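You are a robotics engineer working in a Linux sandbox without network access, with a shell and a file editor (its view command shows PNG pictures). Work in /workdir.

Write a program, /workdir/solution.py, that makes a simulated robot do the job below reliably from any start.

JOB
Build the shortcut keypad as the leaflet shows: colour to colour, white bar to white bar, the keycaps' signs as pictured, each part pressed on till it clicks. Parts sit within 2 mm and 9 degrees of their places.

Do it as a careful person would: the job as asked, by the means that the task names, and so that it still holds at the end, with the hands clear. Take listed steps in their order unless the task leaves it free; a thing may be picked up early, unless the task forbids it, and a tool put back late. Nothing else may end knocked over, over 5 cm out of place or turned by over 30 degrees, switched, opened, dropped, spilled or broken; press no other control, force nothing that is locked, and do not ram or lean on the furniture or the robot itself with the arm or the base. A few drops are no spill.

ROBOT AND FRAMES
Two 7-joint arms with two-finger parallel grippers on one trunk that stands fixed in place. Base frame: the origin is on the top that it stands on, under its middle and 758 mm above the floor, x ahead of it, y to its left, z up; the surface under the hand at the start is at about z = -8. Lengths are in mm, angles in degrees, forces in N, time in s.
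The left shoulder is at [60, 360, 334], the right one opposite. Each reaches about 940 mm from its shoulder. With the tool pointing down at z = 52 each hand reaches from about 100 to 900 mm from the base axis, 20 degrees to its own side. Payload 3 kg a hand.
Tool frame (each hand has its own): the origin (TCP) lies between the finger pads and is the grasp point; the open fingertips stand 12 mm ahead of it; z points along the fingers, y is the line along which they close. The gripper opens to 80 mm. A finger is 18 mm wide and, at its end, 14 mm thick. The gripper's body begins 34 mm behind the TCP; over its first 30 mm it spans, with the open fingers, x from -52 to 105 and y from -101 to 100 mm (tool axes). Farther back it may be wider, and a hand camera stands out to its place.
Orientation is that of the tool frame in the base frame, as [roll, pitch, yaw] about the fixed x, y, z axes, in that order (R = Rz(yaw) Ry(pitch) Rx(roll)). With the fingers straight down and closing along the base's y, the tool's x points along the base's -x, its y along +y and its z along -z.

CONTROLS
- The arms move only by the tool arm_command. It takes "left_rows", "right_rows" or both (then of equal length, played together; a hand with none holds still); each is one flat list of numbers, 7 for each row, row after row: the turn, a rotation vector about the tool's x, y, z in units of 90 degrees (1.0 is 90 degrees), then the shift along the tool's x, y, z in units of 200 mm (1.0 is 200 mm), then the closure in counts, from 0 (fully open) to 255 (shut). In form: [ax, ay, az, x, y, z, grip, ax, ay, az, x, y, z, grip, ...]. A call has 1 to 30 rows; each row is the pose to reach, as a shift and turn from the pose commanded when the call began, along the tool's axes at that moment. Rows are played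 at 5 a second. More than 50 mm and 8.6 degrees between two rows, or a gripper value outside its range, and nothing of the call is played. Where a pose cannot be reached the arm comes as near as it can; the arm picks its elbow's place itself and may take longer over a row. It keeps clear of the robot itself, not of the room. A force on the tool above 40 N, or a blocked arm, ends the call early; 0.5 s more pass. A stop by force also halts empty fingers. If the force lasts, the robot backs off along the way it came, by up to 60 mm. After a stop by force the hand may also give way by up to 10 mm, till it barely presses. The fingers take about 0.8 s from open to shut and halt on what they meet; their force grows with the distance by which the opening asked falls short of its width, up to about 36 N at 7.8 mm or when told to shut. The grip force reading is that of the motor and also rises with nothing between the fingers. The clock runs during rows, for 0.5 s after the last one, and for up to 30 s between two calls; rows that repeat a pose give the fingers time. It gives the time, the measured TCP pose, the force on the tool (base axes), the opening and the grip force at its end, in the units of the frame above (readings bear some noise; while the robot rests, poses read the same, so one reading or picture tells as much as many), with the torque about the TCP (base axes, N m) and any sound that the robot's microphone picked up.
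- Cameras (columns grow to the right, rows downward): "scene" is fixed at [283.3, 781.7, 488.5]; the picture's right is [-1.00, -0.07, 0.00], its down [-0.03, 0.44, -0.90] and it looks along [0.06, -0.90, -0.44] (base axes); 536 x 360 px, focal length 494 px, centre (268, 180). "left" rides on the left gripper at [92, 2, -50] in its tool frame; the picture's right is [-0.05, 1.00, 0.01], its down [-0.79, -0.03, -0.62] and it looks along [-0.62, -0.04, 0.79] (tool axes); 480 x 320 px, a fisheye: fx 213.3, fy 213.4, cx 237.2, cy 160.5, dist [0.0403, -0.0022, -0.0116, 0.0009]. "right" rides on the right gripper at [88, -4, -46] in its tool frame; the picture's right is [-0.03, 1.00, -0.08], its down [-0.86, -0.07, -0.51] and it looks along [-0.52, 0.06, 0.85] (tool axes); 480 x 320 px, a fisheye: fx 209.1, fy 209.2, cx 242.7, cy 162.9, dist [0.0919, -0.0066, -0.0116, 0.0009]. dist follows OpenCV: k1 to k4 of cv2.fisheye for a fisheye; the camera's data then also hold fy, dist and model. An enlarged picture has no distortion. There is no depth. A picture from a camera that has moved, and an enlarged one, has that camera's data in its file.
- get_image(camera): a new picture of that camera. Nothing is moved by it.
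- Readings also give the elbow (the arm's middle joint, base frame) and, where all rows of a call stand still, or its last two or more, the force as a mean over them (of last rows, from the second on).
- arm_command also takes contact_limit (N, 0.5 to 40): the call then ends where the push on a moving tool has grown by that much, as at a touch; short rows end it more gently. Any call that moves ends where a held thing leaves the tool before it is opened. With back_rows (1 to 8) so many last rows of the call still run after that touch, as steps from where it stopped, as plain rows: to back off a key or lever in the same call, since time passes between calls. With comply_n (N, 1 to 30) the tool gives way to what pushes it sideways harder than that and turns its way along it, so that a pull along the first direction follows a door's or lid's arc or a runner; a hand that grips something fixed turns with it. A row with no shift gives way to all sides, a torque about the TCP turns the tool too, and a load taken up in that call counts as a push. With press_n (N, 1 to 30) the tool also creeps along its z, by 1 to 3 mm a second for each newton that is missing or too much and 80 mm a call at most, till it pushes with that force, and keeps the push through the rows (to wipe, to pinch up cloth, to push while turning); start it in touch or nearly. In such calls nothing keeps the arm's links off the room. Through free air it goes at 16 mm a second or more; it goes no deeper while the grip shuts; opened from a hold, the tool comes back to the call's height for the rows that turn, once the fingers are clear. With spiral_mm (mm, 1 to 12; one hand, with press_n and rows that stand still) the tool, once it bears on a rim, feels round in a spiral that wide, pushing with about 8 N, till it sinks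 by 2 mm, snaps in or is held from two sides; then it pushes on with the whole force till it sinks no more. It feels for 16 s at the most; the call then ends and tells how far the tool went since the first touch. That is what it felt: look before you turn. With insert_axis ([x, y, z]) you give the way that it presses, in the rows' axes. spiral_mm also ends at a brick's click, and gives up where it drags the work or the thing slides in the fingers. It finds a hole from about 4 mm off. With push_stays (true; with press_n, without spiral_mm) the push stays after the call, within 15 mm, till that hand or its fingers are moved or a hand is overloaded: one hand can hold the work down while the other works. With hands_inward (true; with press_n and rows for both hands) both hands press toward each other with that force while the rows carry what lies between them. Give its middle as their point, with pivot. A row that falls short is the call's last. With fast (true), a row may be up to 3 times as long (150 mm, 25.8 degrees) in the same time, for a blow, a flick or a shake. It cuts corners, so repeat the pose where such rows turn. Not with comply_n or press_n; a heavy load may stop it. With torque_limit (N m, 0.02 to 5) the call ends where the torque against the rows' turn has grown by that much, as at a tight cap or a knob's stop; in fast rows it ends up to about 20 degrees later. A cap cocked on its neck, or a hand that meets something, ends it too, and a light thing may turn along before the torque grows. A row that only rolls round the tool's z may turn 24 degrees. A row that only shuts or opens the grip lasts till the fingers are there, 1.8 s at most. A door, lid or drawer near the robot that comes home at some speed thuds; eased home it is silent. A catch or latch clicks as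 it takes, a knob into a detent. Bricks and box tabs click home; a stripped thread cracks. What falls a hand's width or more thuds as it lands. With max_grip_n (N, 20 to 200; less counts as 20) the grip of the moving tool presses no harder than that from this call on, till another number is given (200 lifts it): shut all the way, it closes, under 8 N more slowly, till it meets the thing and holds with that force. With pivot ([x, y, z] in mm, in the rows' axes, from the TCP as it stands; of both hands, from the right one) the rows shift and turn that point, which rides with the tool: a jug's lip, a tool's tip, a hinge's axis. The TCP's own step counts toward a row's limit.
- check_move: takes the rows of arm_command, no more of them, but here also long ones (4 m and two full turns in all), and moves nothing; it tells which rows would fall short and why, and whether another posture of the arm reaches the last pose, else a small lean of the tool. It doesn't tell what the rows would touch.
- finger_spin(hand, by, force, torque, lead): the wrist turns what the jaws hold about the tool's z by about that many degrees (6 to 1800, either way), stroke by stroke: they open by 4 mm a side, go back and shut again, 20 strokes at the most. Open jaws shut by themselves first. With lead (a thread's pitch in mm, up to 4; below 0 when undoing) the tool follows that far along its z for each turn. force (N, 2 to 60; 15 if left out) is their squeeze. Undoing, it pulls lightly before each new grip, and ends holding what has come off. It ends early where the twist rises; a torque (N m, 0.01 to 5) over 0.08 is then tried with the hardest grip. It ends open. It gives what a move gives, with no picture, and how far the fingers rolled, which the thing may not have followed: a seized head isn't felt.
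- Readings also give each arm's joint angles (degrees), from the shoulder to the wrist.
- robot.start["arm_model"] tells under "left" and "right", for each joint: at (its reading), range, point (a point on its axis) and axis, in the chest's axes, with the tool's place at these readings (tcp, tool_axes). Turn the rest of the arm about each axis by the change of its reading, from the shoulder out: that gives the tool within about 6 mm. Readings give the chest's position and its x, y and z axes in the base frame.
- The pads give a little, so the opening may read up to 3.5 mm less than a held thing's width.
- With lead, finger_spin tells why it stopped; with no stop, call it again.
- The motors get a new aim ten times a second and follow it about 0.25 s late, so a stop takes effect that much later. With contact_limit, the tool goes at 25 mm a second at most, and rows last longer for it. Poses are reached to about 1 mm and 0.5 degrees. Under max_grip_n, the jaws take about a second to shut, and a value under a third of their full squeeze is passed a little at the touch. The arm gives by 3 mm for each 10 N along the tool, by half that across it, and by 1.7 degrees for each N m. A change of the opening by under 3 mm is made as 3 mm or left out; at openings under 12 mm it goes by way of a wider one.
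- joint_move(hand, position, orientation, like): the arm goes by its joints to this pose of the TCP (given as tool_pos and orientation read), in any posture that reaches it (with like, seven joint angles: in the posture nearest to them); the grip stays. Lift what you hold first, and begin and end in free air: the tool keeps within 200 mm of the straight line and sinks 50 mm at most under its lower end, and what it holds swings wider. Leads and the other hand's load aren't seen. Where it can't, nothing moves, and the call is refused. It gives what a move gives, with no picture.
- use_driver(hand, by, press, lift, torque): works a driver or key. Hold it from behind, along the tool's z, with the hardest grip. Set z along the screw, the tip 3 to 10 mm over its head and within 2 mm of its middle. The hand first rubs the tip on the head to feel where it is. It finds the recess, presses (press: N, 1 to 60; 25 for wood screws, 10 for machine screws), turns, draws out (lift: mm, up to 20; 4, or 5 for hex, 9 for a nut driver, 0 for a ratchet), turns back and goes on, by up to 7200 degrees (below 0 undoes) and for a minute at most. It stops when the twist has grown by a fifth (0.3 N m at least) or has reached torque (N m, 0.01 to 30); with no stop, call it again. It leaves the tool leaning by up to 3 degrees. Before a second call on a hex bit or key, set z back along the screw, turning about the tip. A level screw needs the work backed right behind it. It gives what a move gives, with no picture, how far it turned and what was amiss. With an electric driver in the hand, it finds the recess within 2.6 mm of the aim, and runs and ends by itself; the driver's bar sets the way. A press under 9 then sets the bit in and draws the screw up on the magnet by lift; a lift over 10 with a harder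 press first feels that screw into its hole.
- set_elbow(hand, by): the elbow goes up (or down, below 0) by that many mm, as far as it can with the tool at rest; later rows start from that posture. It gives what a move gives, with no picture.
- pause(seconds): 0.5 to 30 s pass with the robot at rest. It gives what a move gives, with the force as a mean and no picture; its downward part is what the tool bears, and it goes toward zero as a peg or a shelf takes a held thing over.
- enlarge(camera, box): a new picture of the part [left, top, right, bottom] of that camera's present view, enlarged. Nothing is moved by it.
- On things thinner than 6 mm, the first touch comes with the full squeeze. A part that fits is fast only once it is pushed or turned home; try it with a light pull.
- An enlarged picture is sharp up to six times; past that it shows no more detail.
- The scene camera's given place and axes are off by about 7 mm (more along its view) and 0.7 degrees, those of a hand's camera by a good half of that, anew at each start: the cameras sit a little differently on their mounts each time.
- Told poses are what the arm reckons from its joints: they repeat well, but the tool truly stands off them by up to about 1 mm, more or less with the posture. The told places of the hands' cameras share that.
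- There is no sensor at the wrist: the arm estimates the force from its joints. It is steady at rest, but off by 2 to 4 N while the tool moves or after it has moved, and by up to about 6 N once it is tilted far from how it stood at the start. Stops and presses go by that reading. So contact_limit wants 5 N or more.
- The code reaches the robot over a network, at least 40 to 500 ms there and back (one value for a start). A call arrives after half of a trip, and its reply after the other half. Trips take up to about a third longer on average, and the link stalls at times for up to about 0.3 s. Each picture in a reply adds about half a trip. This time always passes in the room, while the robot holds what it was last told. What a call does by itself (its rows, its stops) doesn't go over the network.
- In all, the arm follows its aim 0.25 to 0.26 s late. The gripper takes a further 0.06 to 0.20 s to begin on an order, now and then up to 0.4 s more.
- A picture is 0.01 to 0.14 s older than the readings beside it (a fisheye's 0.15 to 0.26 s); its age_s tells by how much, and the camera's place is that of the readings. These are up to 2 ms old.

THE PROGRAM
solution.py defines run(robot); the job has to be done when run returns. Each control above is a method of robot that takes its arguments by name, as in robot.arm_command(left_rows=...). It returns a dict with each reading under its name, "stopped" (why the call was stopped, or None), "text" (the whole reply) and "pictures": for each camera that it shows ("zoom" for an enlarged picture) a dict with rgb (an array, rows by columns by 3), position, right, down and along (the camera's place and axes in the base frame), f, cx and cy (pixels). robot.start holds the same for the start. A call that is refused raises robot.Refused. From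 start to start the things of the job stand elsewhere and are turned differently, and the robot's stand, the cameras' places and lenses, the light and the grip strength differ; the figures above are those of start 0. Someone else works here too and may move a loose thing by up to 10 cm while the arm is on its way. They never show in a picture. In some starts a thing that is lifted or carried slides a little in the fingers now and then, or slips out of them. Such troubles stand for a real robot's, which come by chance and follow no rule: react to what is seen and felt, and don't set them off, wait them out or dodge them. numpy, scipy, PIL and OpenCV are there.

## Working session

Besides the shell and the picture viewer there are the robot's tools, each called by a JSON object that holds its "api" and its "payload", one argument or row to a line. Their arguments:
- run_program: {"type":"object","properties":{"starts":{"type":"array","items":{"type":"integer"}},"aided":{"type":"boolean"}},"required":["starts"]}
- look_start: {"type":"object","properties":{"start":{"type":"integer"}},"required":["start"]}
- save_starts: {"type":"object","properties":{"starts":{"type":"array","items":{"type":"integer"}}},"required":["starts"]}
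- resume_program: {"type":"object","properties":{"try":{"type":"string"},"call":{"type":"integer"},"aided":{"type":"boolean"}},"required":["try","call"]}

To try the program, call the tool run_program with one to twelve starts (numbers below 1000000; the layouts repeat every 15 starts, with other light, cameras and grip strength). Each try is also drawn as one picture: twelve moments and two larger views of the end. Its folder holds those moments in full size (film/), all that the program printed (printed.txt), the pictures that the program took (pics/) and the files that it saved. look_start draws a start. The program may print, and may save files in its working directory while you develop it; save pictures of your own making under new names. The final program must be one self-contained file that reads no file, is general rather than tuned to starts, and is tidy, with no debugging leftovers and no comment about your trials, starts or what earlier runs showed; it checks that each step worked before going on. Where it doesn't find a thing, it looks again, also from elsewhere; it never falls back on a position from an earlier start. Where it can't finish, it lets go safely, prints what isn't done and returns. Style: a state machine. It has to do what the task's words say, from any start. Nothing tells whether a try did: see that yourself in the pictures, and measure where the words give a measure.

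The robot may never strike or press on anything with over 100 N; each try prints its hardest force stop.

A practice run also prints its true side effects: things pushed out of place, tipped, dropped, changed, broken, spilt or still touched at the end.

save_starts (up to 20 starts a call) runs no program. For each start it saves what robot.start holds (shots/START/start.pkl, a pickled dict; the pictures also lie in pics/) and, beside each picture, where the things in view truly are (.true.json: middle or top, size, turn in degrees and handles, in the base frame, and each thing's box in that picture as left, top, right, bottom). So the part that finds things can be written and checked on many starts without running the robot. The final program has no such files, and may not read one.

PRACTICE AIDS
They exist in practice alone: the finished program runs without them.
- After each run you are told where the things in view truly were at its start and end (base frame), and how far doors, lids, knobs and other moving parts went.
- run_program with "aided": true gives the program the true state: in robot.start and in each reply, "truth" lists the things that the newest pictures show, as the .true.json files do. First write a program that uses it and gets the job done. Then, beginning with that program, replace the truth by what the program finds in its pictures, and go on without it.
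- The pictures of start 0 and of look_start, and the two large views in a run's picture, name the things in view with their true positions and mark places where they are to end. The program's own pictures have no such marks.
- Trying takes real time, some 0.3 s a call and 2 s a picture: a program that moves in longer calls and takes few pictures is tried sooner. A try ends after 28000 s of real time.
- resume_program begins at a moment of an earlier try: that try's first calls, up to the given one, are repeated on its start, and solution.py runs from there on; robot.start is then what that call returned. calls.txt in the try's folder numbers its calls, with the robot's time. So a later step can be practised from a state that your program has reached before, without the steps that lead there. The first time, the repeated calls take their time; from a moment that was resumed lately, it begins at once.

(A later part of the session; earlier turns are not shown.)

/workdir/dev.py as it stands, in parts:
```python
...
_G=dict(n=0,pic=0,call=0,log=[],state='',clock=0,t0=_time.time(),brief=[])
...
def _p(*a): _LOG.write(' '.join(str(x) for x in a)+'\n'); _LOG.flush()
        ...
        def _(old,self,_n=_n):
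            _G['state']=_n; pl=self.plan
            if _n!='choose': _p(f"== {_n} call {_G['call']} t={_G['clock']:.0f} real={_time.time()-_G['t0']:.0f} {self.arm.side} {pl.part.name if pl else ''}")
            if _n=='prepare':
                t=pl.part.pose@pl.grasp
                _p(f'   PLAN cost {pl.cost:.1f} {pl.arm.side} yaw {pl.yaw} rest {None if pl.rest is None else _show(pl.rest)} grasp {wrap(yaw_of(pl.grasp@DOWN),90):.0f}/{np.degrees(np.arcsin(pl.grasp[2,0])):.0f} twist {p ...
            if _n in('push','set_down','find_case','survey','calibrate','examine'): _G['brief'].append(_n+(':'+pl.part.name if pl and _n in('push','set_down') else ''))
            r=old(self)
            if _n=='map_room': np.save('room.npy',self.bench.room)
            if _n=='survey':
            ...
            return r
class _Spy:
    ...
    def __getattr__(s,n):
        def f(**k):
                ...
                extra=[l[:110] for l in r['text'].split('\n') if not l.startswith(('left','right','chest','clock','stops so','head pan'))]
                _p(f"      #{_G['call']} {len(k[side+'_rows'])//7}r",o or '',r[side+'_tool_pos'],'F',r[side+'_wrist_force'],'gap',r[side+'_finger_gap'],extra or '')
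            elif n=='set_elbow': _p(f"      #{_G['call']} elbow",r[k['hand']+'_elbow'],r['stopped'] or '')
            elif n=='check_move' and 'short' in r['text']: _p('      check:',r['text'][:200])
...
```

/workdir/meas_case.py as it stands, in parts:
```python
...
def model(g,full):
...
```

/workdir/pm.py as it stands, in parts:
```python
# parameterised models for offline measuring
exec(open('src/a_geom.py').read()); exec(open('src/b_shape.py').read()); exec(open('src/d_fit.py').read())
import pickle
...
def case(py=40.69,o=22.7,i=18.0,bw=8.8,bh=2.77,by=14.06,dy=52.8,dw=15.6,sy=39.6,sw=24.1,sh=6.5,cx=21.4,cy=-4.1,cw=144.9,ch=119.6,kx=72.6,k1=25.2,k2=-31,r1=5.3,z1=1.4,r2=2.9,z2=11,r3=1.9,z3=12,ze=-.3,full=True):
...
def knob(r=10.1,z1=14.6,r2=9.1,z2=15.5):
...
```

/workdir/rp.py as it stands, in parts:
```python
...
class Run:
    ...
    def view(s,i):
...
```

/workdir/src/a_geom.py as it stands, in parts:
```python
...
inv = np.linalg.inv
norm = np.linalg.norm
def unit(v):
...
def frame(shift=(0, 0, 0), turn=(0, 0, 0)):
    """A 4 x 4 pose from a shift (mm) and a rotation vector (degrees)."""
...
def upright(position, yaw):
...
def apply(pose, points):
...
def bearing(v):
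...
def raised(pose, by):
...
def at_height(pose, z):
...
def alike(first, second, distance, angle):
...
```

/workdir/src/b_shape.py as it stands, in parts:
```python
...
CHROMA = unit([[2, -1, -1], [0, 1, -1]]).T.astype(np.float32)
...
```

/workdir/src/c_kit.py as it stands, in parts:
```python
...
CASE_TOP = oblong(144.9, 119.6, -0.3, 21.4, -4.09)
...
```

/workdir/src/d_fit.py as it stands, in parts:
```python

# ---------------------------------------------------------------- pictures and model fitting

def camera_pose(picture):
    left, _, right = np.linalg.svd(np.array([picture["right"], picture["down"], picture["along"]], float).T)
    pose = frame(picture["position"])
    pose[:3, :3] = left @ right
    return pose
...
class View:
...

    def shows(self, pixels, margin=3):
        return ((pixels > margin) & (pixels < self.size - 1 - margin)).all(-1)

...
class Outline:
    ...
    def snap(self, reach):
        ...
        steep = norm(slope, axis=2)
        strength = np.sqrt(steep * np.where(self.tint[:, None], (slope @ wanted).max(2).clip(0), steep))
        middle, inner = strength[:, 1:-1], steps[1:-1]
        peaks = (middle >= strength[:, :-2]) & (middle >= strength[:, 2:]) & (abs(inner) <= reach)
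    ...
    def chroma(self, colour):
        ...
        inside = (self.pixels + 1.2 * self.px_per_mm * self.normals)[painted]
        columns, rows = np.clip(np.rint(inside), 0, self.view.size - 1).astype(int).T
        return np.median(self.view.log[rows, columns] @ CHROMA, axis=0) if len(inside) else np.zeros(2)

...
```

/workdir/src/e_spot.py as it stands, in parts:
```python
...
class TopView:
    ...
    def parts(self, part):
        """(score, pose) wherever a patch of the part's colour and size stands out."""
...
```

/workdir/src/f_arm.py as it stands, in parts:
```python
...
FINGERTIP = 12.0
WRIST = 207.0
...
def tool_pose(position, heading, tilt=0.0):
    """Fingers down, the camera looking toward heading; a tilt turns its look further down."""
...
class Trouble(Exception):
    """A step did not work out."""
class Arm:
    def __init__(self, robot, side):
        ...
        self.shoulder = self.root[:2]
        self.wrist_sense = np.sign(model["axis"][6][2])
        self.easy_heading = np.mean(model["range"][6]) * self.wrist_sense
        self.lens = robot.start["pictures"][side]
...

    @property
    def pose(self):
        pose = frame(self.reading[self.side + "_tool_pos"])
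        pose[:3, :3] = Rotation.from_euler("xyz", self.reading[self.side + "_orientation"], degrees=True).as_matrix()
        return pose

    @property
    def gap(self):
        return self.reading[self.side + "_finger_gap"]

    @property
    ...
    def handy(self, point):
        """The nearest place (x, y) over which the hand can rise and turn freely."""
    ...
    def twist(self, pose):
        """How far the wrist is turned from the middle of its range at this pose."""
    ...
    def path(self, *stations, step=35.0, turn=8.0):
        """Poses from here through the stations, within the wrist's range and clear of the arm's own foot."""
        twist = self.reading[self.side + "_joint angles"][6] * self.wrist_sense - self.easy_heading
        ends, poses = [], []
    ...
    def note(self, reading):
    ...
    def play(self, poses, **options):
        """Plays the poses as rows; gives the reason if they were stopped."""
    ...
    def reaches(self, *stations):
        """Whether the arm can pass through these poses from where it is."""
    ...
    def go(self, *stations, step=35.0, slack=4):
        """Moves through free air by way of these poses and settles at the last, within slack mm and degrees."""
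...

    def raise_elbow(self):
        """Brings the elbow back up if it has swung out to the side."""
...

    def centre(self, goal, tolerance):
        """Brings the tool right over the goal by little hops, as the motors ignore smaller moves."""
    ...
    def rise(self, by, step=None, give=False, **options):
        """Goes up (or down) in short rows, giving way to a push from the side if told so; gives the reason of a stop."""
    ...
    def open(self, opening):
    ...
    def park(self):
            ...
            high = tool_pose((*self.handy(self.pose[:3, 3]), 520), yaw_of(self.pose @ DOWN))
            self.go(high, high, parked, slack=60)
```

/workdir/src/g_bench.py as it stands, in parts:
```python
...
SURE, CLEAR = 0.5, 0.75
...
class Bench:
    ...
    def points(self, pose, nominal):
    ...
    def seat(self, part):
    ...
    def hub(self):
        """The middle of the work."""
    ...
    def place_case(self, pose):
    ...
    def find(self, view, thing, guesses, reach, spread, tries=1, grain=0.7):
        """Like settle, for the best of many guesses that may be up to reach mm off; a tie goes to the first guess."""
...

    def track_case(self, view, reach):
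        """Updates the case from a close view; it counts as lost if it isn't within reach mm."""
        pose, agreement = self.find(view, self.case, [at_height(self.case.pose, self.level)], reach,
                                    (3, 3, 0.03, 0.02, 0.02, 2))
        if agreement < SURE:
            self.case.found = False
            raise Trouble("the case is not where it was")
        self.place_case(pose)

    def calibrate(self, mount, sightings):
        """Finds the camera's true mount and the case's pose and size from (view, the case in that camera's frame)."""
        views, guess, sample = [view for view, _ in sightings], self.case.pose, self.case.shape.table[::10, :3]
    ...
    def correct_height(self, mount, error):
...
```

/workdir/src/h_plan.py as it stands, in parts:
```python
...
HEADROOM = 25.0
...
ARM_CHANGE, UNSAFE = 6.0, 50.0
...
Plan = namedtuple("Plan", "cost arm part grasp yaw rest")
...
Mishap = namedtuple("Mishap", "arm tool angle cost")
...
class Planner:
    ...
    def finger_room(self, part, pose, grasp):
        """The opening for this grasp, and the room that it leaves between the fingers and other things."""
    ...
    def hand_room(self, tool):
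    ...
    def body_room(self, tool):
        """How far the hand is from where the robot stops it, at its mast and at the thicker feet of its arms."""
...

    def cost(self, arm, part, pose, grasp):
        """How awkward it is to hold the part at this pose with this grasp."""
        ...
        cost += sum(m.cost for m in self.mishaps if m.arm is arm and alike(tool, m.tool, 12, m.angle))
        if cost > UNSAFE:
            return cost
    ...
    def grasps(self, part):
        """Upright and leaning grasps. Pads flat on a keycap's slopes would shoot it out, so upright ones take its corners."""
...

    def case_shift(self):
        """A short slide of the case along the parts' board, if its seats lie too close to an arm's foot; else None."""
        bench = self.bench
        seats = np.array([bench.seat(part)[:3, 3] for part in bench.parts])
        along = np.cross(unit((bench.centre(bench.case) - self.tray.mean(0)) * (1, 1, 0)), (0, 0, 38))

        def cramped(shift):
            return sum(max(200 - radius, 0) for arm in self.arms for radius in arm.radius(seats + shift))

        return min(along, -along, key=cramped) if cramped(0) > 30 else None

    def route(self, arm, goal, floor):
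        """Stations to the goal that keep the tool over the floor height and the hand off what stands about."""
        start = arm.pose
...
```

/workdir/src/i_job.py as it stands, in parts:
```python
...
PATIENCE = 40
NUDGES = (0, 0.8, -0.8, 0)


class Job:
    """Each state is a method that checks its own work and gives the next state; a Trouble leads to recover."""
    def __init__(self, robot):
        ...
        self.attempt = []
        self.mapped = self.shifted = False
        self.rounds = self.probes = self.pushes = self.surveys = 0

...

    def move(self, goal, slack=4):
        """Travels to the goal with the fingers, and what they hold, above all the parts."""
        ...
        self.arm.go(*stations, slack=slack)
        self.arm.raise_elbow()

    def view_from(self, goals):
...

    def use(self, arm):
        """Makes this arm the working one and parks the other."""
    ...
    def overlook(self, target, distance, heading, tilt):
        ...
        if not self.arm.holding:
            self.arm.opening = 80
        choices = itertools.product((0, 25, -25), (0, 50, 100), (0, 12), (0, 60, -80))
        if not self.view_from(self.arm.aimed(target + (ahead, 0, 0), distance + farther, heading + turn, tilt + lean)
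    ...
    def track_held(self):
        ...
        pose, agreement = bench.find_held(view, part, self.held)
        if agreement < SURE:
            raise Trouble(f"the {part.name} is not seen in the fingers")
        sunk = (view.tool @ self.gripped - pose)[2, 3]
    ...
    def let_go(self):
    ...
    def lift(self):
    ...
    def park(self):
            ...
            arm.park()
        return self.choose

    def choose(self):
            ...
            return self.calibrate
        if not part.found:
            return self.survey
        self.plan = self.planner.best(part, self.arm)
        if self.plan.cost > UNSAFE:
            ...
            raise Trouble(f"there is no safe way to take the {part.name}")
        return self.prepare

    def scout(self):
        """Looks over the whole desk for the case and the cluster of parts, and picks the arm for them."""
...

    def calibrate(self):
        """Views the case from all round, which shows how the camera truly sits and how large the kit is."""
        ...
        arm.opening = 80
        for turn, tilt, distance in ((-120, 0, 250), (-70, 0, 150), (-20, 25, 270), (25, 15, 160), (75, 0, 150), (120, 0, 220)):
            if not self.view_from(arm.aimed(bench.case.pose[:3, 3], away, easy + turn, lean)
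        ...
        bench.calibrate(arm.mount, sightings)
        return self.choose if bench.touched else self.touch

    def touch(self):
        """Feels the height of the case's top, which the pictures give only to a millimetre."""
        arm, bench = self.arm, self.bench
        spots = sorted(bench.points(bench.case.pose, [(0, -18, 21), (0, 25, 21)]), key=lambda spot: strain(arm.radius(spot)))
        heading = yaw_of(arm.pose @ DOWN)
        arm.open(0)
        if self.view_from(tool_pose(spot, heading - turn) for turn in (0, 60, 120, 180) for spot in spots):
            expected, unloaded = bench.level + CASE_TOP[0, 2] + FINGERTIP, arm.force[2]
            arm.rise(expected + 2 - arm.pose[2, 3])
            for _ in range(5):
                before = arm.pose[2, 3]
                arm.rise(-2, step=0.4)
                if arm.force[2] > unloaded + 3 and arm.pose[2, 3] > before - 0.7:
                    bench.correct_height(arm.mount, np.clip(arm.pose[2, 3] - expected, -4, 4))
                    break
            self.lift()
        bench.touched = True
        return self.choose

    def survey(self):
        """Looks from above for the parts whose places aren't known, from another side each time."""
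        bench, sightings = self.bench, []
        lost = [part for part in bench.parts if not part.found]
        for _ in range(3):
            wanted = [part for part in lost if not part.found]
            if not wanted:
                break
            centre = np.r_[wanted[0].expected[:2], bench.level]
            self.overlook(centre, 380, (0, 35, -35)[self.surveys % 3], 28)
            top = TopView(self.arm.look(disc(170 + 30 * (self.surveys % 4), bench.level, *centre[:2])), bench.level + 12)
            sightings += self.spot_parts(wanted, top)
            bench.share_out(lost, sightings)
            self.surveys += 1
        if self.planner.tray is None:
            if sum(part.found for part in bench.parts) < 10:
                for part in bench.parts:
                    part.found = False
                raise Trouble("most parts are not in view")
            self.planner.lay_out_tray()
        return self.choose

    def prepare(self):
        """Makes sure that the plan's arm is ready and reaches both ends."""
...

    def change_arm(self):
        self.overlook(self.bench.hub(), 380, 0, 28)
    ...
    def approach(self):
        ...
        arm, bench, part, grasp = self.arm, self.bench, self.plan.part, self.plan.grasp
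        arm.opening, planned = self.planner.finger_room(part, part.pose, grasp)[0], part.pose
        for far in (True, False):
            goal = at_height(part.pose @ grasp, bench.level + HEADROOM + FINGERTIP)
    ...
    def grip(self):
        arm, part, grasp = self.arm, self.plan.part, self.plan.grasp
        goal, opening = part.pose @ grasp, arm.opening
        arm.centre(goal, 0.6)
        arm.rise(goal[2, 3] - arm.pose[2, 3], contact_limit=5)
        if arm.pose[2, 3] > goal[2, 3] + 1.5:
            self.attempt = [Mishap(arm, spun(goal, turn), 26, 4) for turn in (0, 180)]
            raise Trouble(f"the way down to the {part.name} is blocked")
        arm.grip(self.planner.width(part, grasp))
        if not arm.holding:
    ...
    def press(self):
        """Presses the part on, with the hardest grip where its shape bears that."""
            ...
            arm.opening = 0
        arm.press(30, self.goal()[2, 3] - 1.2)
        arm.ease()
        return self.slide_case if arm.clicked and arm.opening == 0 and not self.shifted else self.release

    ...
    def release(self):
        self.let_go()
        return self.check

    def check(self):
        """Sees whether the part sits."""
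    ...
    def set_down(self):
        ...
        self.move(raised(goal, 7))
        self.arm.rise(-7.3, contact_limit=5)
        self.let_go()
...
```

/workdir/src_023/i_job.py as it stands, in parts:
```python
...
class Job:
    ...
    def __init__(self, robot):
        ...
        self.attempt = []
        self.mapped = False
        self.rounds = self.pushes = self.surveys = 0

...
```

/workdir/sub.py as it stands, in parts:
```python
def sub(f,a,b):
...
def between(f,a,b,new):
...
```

```bash
cd /workdir && cp -r src src_031 && cat sub.py && cat > e.py <<'E'
from sub import *
# --- arm
f='src/f_arm.py'
sub(f,'''        self.wrist_sense = np.sign(model["axis"][6][2])
''','''        self.root_sense, self.wrist_sense = np.sign(model["axis"])[[0, 6], 2]
''')
sub(f,'''    @property
    def force(self):''','''    @property
    def joints(self):
        return np.array(self.reading[self.side + "_joint angles"], float)

    @property
    def wound(self):
        return abs(self.joints[2]) > 25

    @property
    def force(self):''')
sub(f,'self.reading[self.side + "_joint angles"][6] * self.wrist_sense','self.joints[6] * self.wrist_sense')
between(f,'    def raise_elbow(self):','    def centre(self','''    def outward(self):
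        """From the shoulder to the wrist, as seen from above."""
        return apply(self.pose, (0, 0, -WRIST))[:2] - self.shoulder

    def raise_elbow(self):
        """Brings the elbow back up if it has swung out to the side."""
        elbow = self.reading[self.side + "_elbow"][:2] - self.shoulder
        if abs(elbow @ (unit(self.outward())[::-1] * (1, -1))) > 80:
            with suppress(self.robot.Refused):
                self.note(self.robot.set_elbow(hand=self.side, by=300))

    def unwind(self):
        """Brings the upper arm back in line, as long turns of the hand wind it round; the tool sways a little."""
        self.raise_elbow()
        for _ in range(2):
            like = self.joints
            like[[0, 2, 4]] = self.root_sense * bearing(self.outward()), 0, 0
            if self.wound:
                with suppress(self.robot.Refused):
                    self.note(self.robot.joint_move(hand=self.side, position=self.reading[self.side + "_tool_pos"],
                                                    orientation=self.reading[self.side + "_orientation"], like=like.tolist()))

''')
sub(f,'''            self.go(high, high, parked, slack=60)''','''            for station in (high, parked):
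                self.go(station, slack=100)
                self.unwind()''')
# --- fit: glare
f='src/d_fit.py'
sub(f,'''        strength = np.sqrt(steep * np.where(self.tint[:, None], (slope @ wanted).max(2).clip(0), steep))
''','''        tinted = (self.tint > 0) & (self.view.sample(self.view.rgb, self.pixels + steps[0] * self.normals).min(1) < GLARE)
        strength = np.sqrt(steep * np.where(tinted[:, None], (slope @ wanted).max(2).clip(0), steep))
''')
sub(f,'''        columns, rows = np.clip(np.rint(inside), 0, self.view.size - 1).astype(int).T
        return np.median(self.view.log[rows, columns] @ CHROMA, axis=0) if''','''        return np.median(self.view.sample(self.view.log, inside) @ CHROMA, axis=0) if''')
sub(f,'''    def shows(self''','''    def sample(self, image, pixels):
        columns, rows = np.clip(np.rint(pixels), 0, self.size - 1).astype(int).T
        return image[rows, columns]

    def shows(self''')
sub(f,'''model fitting

def''','''model fitting

GLARE = 200  # next to anything this bright, an edge counts whatever its colours


def''')
# --- bench
f='src/g_bench.py'
between(f,'    def track_case(','    def calibrate(','''    def track_case(self, view, reach):
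        """Updates the case, and with it the camera's height, from a close view; it is lost if it isn't within reach mm."""
        pose, agreement = self.find(view, self.case, [at_height(self.case.pose, self.level)], reach, (3, 3, 0.15, 0.02, 0.02, 2))
        if agreement < SURE:
            self.case.found = False
            raise Trouble("the case is not where it was")
        drift = 0.4 * np.clip(pose[2, 3] - self.level, -0.5, 0.5)
        view.mount.true = raised(view.mount.true, drift)
        self.place_case(raised(pose, -drift))

''')
# --- plan
f='src/h_plan.py'
between(f,'    def case_shift(','    def route(','''    def case_shift(self):
        """How far the case has to slide so that no seat lies too close to an arm's foot."""
        away = min((self.bench.seat(part)[:2, 3] - arm.shoulder for part in self.bench.parts for arm in self.arms), key=norm)
        return np.r_[unit(away) * max(176 - norm(away), 0), 0]

    def case_handle(self, arm):
        """The best way to take hold of the case: by a part that sits, or by a shaft in place of its knob."""
        bench = self.bench
        handles = [part for part in bench.parts if part.round or part.seated and part.kind != "keycap"]
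        return min((Plan(self.cost(arm, part, bench.seat(part), grasp), arm, part, grasp, 0, None)
                    for part in handles for grasp in self.grasps(part)), key=lambda plan: plan.cost)

''')
# --- job
f='src/i_job.py'
sub(f,'''        self.mapped = self.shifted = False
        self.rounds = self.probes = self.pushes = self.surveys = 0''','''        self.mapped = False
        self.rounds = self.probes = self.pushes = self.surveys = self.slides = 0''')
between(f,'    def move(self','    def use(self','''    def route(self, goal):
        """A way to the goal with the fingers, and what they hold, above all the parts."""
        below = self.held[2, 3] if self.arm.holding else FINGERTIP
        return self.planner.route(self.arm, goal, 450 if self.arm.pose[2, 3] > 600 else self.bench.level + HEADROOM + below)

    def move(self, goal):
        stations = self.route(goal)
        if not stations:
            raise Trouble("no way leads there")
        self.arm.go(*stations)
        if norm(self.arm.outward()) > 330:
            self.arm.raise_elbow()

    def view_from(self, goals):
        """Travels to the first of these high poses that is free and in reach; tells whether there was one."""
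        routes = (self.route(goal) for goal in goals if self.planner.hand_room(goal) > 20 and self.arm.reaches(goal))
        stations = next(filter(None, routes), None)
        if stations:
            self.arm.go(*stations, slack=45)
            self.arm.unwind()
        return bool(stations)

    def loosen(self):
        """If the arm is wound up, lifts the empty hand as far as it can go and unwinds it."""
        arm = self.arm
        if arm.wound:
            above = at_height(arm.pose, max(arm.pose[2, 3], self.bench.level + 85))
            goals = [frame((*(arm.handy(place) - above[:2, 3]).clip(-50, 50), 0)) @ above for place in (above[:3, 3], self.bench.hub())]
            arm.go(max(goals + [above, arm.pose], key=lambda goal: min(self.planner.hand_room(goal), 25)), slack=180)
            arm.unwind()

''')
sub(f,'''            self.arm.raise_elbow()
            tops''','''            self.arm.unwind()
            tops''')
sub(f,'''            self.arm.opening = 80
        choices''','''            self.loosen()
            self.arm.opening = 80
        choices''')
sub(f,'''        if not part.found:
            return self.survey
''','''        if not bench.touched:
            return self.touch
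        if self.slides < len(SLIDES) and norm(self.planner.case_shift()) > 8:
            self.plan = self.planner.case_handle(self.arm)
            if self.plan.cost < 10:
                return self.slide_case
        if not part.found:
            return self.survey
''')
sub(f,'return self.choose if bench.touched else self.touch','return self.choose')
sub(f,'''NUDGES = (0, 0.8, -0.8, 0)
''','''NUDGES = (0, 0.8, -0.8, 0)
SLIDES = (0, 0, 35, -35)
TOUCH = 8
''')
sub(f,'((-120, 0, 250), (-70, 0, 150), (-20, 25, 270), (25, 15, 160), (75, 0, 150), (120, 0, 220))','((-120, 0, 250), (-70, 0, 150), (-20, 25, 270), (25, 15, 160), (75, 0, 150), (120, 0, 220))')
between(f,'    def touch(self):','    def survey(self):','''    def touch(self):
        """Feels the height of the case's top, which the pictures don't tell well."""
        arm, bench = self.arm, self.bench
        spots = bench.points(bench.case.pose, [(x, -18, CASE_TOP[0, 2]) for x in (-15, 15, 45)]) + (0, 0, FINGERTIP)
        goal = min((tool_pose(spot, heading) for spot in spots for heading in range(0, 360, 30)),
                   key=lambda tool: self.planner.reach_cost(arm, tool))
        self.attempt = [Mishap(arm, goal, 40, 6)]
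        arm.open(0)
        self.move(raised(goal, 10))
        unloaded = arm.force[2]
        for _ in range(12):
            before = arm.pose[2, 3]
            arm.rise(-2, step=0.4)
            if arm.force[2] > unloaded + 3 and arm.pose[2, 3] > before - 0.7:
                bench.correct_height(arm.mount, arm.pose[2, 3] - goal[2, 3])
                bench.touched = True
                self.lift()
                return self.choose
        bench.case.found = False
        raise Trouble("the case's top was not felt")

    def slide_case(self):
        """Draws the case to where all its seats can be reached; if something is in the way, aslant the next time."""
        arm, bench, plan = self.arm, self.bench, self.plan
        shift = apply(upright((0, 0, 1), SLIDES[self.slides]), self.planner.case_shift())
        self.slides += 1
        arm.opening = opening = self.planner.finger_room(plan.part, bench.seat(plan.part), plan.grasp)[0]
        self.move(at_height(bench.seat(plan.part) @ plan.grasp, bench.level + HEADROOM + FINGERTIP))
        goal = raised(bench.seat(plan.part) @ plan.grasp, -5 * (not plan.part.seated))
        if arm.rise(goal[2, 3] - arm.pose[2, 3], contact_limit=TOUCH):
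            raise Trouble("the way down to the case is blocked")
        arm.open(0)
        start = arm.pose
        arm.play(arm.path(frame(shift) @ start, frame(shift) @ start, step=4), contact_limit=12)
        bench.place_case(frame((*(arm.pose - start)[:2, 3], 0)) @ bench.case.pose)
        bench.case.found = False
        arm.open(opening)
        self.lift()
        return self.choose

''')
between(f,'    def prepare(self):','    def change_arm(self):','')
sub(f,'''        return self.prepare

    def scout''','''        return self.approach if self.plan.arm is self.arm else self.change_arm

    def scout''')
sub(f,'''        arm.opening, planned = self.planner.finger_room(part, part.pose, grasp)[0], part.pose
''','''        self.held, self.probes, self.pushes = inv(grasp), 0, 0
        self.attempt = [Mishap(arm, part.pose @ grasp, 6, 6), Mishap(arm, part.pose @ grasp, 180, 1)]
        self.loosen()
        arm.opening, planned = self.planner.finger_room(part, part.pose, grasp)[0], part.pose
''')
sub(f,'''        goal, opening = part.pose @ grasp, arm.opening
        arm.centre(goal, 0.6)
        arm.rise(goal[2, 3] - arm.pose[2, 3], contact_limit=5)''','''        goal, opening = part.pose @ grasp, arm.opening
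        if not self.route(self.goal()):
            self.attempt = [Mishap(arm, self.goal(), 6, 6), Mishap(arm, goal, 6, 2)]
            raise Trouble(f"the {part.name} can't be carried there with this grasp")
        self.attempt = [Mishap(arm, goal, 6, 3), Mishap(arm, self.goal(), 20, 1.5)]
        arm.centre(goal, 0.6)
        arm.rise(goal[2, 3] - arm.pose[2, 3], contact_limit=TOUCH)''')
sub(f,'''        if agreement < SURE:
            raise Trouble(f"the {part.name} is not seen in the fingers")''','''        if agreement < SURE * (0.7 if alike(pose, view.tool @ self.held, 1.2, 3) else 1):
            raise Trouble(f"the {part.name} is not seen in the fingers")''')
sub(f,'arm.press(30, self','arm.press(24, self')
between(f,'        return self.slide_case if arm.clicked','    def check(self):','''        self.let_go()
        return self.check

''')
sub(f,'self.arm.rise(-7.3, contact_limit=5)','self.arm.rise(-7.3, contact_limit=TOUCH)')
sub(f,'arm.pose[2, 3], contact_limit=5)','arm.pose[2, 3], contact_limit=TOUCH)')
f='src/h_plan.py'
between(f,'    def cost(self, arm','        if cost > UNSAFE:','''    def reach_cost(self, arm, tool):
        """How awkward this pose of the tool, and the one over it, is for the arm."""
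        slack = arm.slack(at_height(tool, self.bench.level + HEADROOM + 19))
        cost = sum((max(25 - margin, 0) / 14) ** 2 + 10 * (margin < 2) for margin in (slack, self.body_room(tool)))
        cost += 0.6 * (arm.twist(tool) / 150) ** 8 + max(1.5 * tool[2, 0], -4 * tool[2, 0])
        return cost + sum(m.cost for m in self.mishaps if m.arm is arm and alike(tool, m.tool, 12, m.angle))

    def cost(self, arm, part, pose, grasp):
        """How awkward it is to hold the part at this pose with this grasp."""
        tool = pose @ grasp
        cost = self.reach_cost(arm, tool)
''')
# dev
f='dev.py'
sub(f,"if _n=='prepare':","if _n=='approach':")
sub(f,"'gap',r[side+'_finger_gap'],extra or '')","'gap',r[side+'_finger_gap'],extra or '',np.rint(r[side+'_joint angles']).astype(int) if len(k[side+'_rows'])>34 and _G['state'] in('approach','carry','set_down') else '')")
sub(f,"            elif n=='set_elbow': _p(f\"      #{_G['call']} elbow\",r[k['hand']+'_elbow'],","            elif n in('set_elbow','joint_move'): _p(f\"      #{_G['call']} {n}\",np.rint(r[k['hand']+'_joint angles']).astype(int),r[k['hand']+'_elbow'],")
E
python e.py && ./mk.sh x1.py && grep -n "def alike" -A3 src/a_geom.py
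```

```text
def sub(f,a,b):
    s=open(f).read(); assert s.count(a)==1,(f,a,s.count(a)); open(f,'w').write(s.replace(a,b))
def between(f,a,b,new):
    s=open(f).read(); assert s.count(a)==1,(f,a,s.count(a)); i=s.index(a); j=s.index(b,i+1) if b else len(s); open(f,'w').write(s[:i]+new+s[j:])
1800 solution.py
77:def alike(first, second, distance, angle):
78-    step = inv(first) @ second
79-    return norm(step[:3, 3]) <= distance and np.trace(step[:3, :3]) >= 1 + 2 * np.cos(np.radians(angle))
80-
```

```bash
cd /workdir && ls && wc -l src/*.py && cat src/a_*.py src/b_*.py src/c_*.py
```

```text
__pycache__
ba.py
cal13.npy
cal13.pkl
dev.py
e.py
exp1.py
exp2.py
k1.py
lg.sh
lib0.py
m1.py
m2.py
meas.py
meas_case.py
mk.sh
mont.py
off.py
pics
pm.py
rect.py
rp.py
runs
shots
sm.sh
solution.py
src
src_023
src_031
start0
sub.py
survey.py
t1.py
t10.py
t11.py
t12.py
t13.py
t14.py
t15.py
t16.py
t17.py
t18.py
t19.py
t2.py
t3.py
t4.py
t5.py
t6.py
t7.py
t8.py
t9.py
tab.py
v
views13.pkl
x1.py
x2.py
x3.py
x4.py
   84 src/a_geom.py
   80 src/b_shape.py
  109 src/c_kit.py
  222 src/d_fit.py
  104 src/e_spot.py
  222 src/f_arm.py
  198 src/g_bench.py
  192 src/h_plan.py
  495 src/i_job.py
 1706 total
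import itertools
from collections import namedtuple
from contextlib import suppress

import cv2
import numpy as np
from numpy.lib.stride_tricks import sliding_window_view
from scipy.ndimage import gaussian_filter1d
from scipy.optimize import least_squares, linear_sum_assignment
from scipy.spatial import ConvexHull, cKDTree
from scipy.spatial.transform import Rotation


# ---------------------------------------------------------------- geometry

inv = np.linalg.inv
norm = np.linalg.norm


def unit(v):
    v = np.asarray(v, float)
    return v / np.maximum(np.linalg.norm(v, axis=-1, keepdims=True), 1e-9)


def wrap(angle, period=360.0):
    return (angle + period / 2) % period - period / 2


def frame(shift=(0, 0, 0), turn=(0, 0, 0)):
    """A 4 x 4 pose from a shift (mm) and a rotation vector (degrees)."""
    pose = np.eye(4)
    pose[:3, :3] = cv2.Rodrigues(np.radians(np.asarray(turn, float)))[0]
    pose[:3, 3] = shift
    return pose


def upright(position, yaw):
    return frame(position, (0, 0, yaw))


def scaled(size):
    return np.diag([size, size, size, 1.0])


def apply(pose, points):
    return np.asarray(points, float) @ pose[:3, :3].T + pose[:3, 3]


def turn_of(pose):
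    return Rotation.from_matrix(pose[:3, :3]).as_rotvec(degrees=True)


def yaw_of(pose):
    return np.degrees(np.arctan2(pose[1, 0] - pose[0, 1], pose[0, 0] + pose[1, 1]))


def tilt_of(pose):
    return np.degrees(np.arccos(np.clip(pose[2, 2], -1, 1)))


def bearing(v):
    return np.degrees(np.arctan2(v[1], v[0]))


def raised(pose, by):
    return frame((0, 0, by)) @ pose


def at_height(pose, z):
    return raised(pose, z - pose[2, 3])


def spun(pose, yaw):
    return pose @ upright((0, 0, 0), yaw)


def alike(first, second, distance, angle):
    step = inv(first) @ second
    return norm(step[:3, 3]) <= distance and np.trace(step[:3, :3]) >= 1 + 2 * np.cos(np.radians(angle))


def around(point, radius):
    return point + radius * np.vstack([np.eye(3), -np.eye(3)])


# ---------------------------------------------------------------- edge models

PAINT = {"red": (190, 52, 48), "green": (55, 160, 75), "yellow": (210, 170, 42),
         "blue": (45, 90, 200), "orange": (215, 103, 47), "purple": (118, 68, 180),
         "white": (235, 235, 235), "dark": (68, 68, 70), "black": (30, 30, 32)}
CHROMA = unit([[2, -1, -1], [0, 1, -1]]).T.astype(np.float32)


def chroma_of(colour):
    return 0.8 * np.log(np.add(PAINT[colour], 20.0)) @ CHROMA


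def contrasts(inside, outside="dark"):
    """Directions, in log colour, of the step into a paint from another: in plain light and under glare."""
    step = np.log(np.add(PAINT[inside], 20.0) / np.add(PAINT[outside], 20.0))
    hue = step - step.mean()
    return unit([step if inside in ("white", "black") else hue, hue if norm(hue) > 0.1 else step])


def oblong(width, depth, z, x=0.0, y=0.0):
    return np.array([[x + a * width / 2, y + b * depth / 2, z]
                     for a, b in ((-1, -1), (1, -1), (1, 1), (-1, 1))])


def disc(radius, z, x=0.0, y=0.0, sides=32):
    a = np.arange(sides) * 2 * np.pi / sides
    return np.c_[x + radius * np.cos(a), y + radius * np.sin(a), np.full(sides, z)]


def cross(span, stroke, z):
    arm = np.array([[stroke, -stroke, 0], [span, -stroke, 0], [span, stroke, 0]]) / 2
    return np.vstack([apply(upright((0, 0, z), a), arm) for a in (0, 90, 180, 270)])


class Shape:
    """Points along a thing's edges, and the convex solids that can hide edges."""

    def __init__(self, spacing):
        self.spacing = spacing
        self.tints = [None]
        self.solids = []
        self.corners = np.zeros((0, 3))
        self.table = np.zeros((0, 18))

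    def edge(self, a, b, inward, faces, tint, rounding=0.0, crease=True):
        if tint not in self.tints:
            self.tints.append(tint)
        a, b = np.asarray(a, float), np.asarray(b, float)
        count = max(1, int(norm(b - a) / self.spacing))
        rest = np.r_[unit(b - a), unit(inward), faces[0], faces[1], self.tints.index(tint), rounding, crease]
        rows = [np.r_[a + (b - a) * (k + 1) / (count + 1), rest] for k in range(count)]
        self.table = np.vstack([self.table, rows])

    def mark(self, corners, tint=None):
        """A flat marking; its corners run anticlockwise as seen from outside."""
        following = np.roll(corners, -1, axis=0)
        face = unit(np.cross(corners, following).sum(0))
        for a, b in zip(corners, following):
            self.edge(a, b, np.cross(face, b - a), (face, face), tint)

    def solid(self, rings, tint=None, rounding=0.0, creases=False, edges=True):
        """A convex body through level rings of corners, lowest first."""
        corners = np.vstack(rings)
        self.corners = np.vstack([self.corners, corners])
        walls = np.unique(ConvexHull(corners).equations.round(5), axis=0)
        self.solids.append(walls)
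        if not edges:
            return
        middle, n = corners.mean(0), len(rings[0])
        faces = [unit(np.cross(np.roll(low, -1, axis=0) - low, high - low)) for low, high in zip(rings, rings[1:])]
        faces = [np.tile([0, 0, -1.0], (n, 1))] + faces + [np.tile([0, 0, 1.0], (n, 1))]
        for k, ring in enumerate(rings):
            for i in range(n):
                a, b = ring[i], ring[(i + 1) % n]
                self.edge(a, b, middle - a, (faces[k][i], faces[k + 1][i]), tint, rounding, creases)
                if k:
                    self.edge(rings[k - 1][i], a, middle - a, (faces[k][i - 1], faces[k][i]),
                              tint, rounding, creases and n == 4)



# ---------------------------------------------------------------- the kit
# Sizes are nominal (mm); the kit's true size is measured. The case's frame lies in its printed marks, on the
# green socket, with x toward the knobs. A part's frame lies in its foot and is parallel to it once the part sits.

SOCKETS = {"yellow": (31.0, 0.0), "green": (0.0, 0.0), "red": (-31.0, 0.0),
           "purple": (31.0, -40.68), "orange": (0.0, -40.68), "blue": (-31.0, -40.68)}
SLOT = (0.0, 39.6)
SHAFTS = ((72.66, 25.18), (72.66, -31.01))
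FLOORS = (3.6, -0.3, -20.3, 10.1)  # the parts' board, the case's top, the desk, a seated switch's top
MARKS = oblong(92, 114, 0, 0, 1)
CASE_TOP = oblong(144.9, 119.6, -0.3, 21.4, -4.09)
CASE_RIM = np.vstack([*np.linspace(CASE_TOP, np.roll(CASE_TOP, 1, 0), 30), *(disc(3, 12, *xy, 8) for xy in SHAFTS)])


def case_shape():
    shape = Shape(3.1)
    for colour, (x, y) in SOCKETS.items():
        shape.mark(oblong(22.75, 22.75, 0, x, y), (colour, "dark"))
        shape.mark(oblong(17.93, 17.93, 0, x, y), ("dark", colour))
        shape.mark(oblong(8.8, 2.8, 0, x, y + 14.05), ("white", "dark"))
    shape.mark(oblong(15.6, 2.8, 0, 0, 52.79), ("white", "dark"))
    shape.solid([CASE_TOP - (0, 0, 20), CASE_TOP], edges=False)
    for x, y in SHAFTS:
        shape.solid([disc(3.2, z, x, y, 8) for z in (-0.3, 12.56)], edges=False)
    return shape


def switch_shape(colour):
    shape = Shape(1.37)
    shape.solid([oblong(15.19, 15.19, 4.7), oblong(15.19, 15.19, 9.71), oblong(11.95, 11.95, 11.29)], (colour,))
    shape.solid([oblong(5.88, 5.88, 11.29), oblong(5.88, 5.88, 14.26), oblong(4.44, 4.44, 14.94)], creases=True)
    shape.solid([oblong(13.59, 13.59, z) for z in (0, 4.7)], edges=False)
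    shape.mark(oblong(11.95, 11.95, 11.29))
    shape.mark(cross(3.81, 0.91, 15.1), ("black", colour))
    shape.mark(oblong(8.76, 2.4, 11.45, 0, 4.64), ("white", colour))
    shape.mark(apply(frame((0, 7.7, 7.42), (-90, 0, 0)), oblong(8.9, 3.55, 0)), ("white", colour))
    return shape


def cap_shape(colour):
    shape, z = Shape(1.27), 11.11
    shape.solid([oblong(15.36, 15.36, 0.44), oblong(12.47, 12.47, 10.02)], (colour,), 1.0)
    signs = {"red": [oblong(5.89, 5.89, z)], "green": [np.array([[-2.17, -2.99, z], [2.81, 0, z], [-2.17, 2.99, z]])],
             "yellow": [oblong(2.07, 6.34, z, x) for x in (-1.93, 1.93)], "blue": [oblong(7.82, 2.0, z)],
             "orange": [cross(7.85, 2.04, z)], "purple": [disc(3.22, z, sides=20)]}
    for sign in signs[colour]:
        shape.mark(sign, ("white", colour))
    return shape


def knob_shape():
    shape = Shape(1.5)
    shape.solid([disc(10.2, 0), disc(10.2, 14.71), disc(9.37, 15.52)], creases=True)
    return shape


def display_shape():
    shape = Shape(1.63)
    shape.solid([oblong(39.47, 18.33, z) for z in (6.77, 13.93)], None, 0.5, True)
    shape.solid([oblong(23.0, 5.6, z) for z in (0, 6.3)], edges=False)
    shape.mark(oblong(15.52, 2.77, 14.8, 0, 6.98), ("white", "dark"))
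    shape.mark(oblong(34.92, 12.21, 14.8, 0, -1.73))
    return shape


def finger_shape(gap):
    shape = Shape(1.0)
    for side in (-1, 1):
        pad = [oblong(20, 15, z, 0, side * (gap / 2 + 7)) for z in (12.5, -6)]
        shape.solid(pad, edges=False)
        shape.solid([pad[1], oblong(26, 24, -36, 0, side * (gap / 2 + 30))], edges=False)
    return shape


class Thing:
    """Something with an edge model; pose is where it was last seen, found whether that still holds."""

    def __init__(self, name, shape):
        self.name, self.shape = name, shape
        self.extent = np.ptp(shape.corners, axis=0)
        self.middle = shape.corners.min(0) + self.extent / 2
        self.pose = None
        self.found = False


class Part(Thing):
    """seat: its foot's place in the case's frame; period: the turn after which it looks the same;
    hold: the fingertips' height over its foot; tip: how far past its middle a leaning pad's lower corner lies;
    travel: how far it goes in from the first possible touch; entry: how far, once it is surely past the rim."""

    def __init__(self, kind, colour, shape, seat, period, hold, tip, travel):
        super().__init__(f"{colour} {kind}" if colour else kind, shape)
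        self.kind, self.colour = kind, colour
        self.seat, self.period, self.hold, self.tip = np.array(seat), period, hold, tip
        self.travel, self.entry = travel, 0.88 * travel - 0.8
        self.round = period < 90
        self.seated = False
        self.expected = None


def leaflet_steps():
    """The parts in the leaflet's order: display, switches and keycaps row by row, knobs."""
    periods = {"green": 360, "yellow": 180, "blue": 180}
    return ([Part("display", None, display_shape(), (*SLOT, -6.1), 360, 7.6, 7.5, 5.8)]
            + [Part("switch", c, switch_shape(c), (*xy, -4.9), 360, 6.4, 5, 4.6) for c, xy in SOCKETS.items()]
            + [Part("keycap", c, cap_shape(c), (*xy, 6.8), periods.get(c, 90), 1.2, 0.8, 3.5) for c, xy in SOCKETS.items()]
            + [Part("knob", None, knob_shape(), (*xy, 2.45), 30, 7.0, 8.8, 10.3) for xy in SHAFTS])
```

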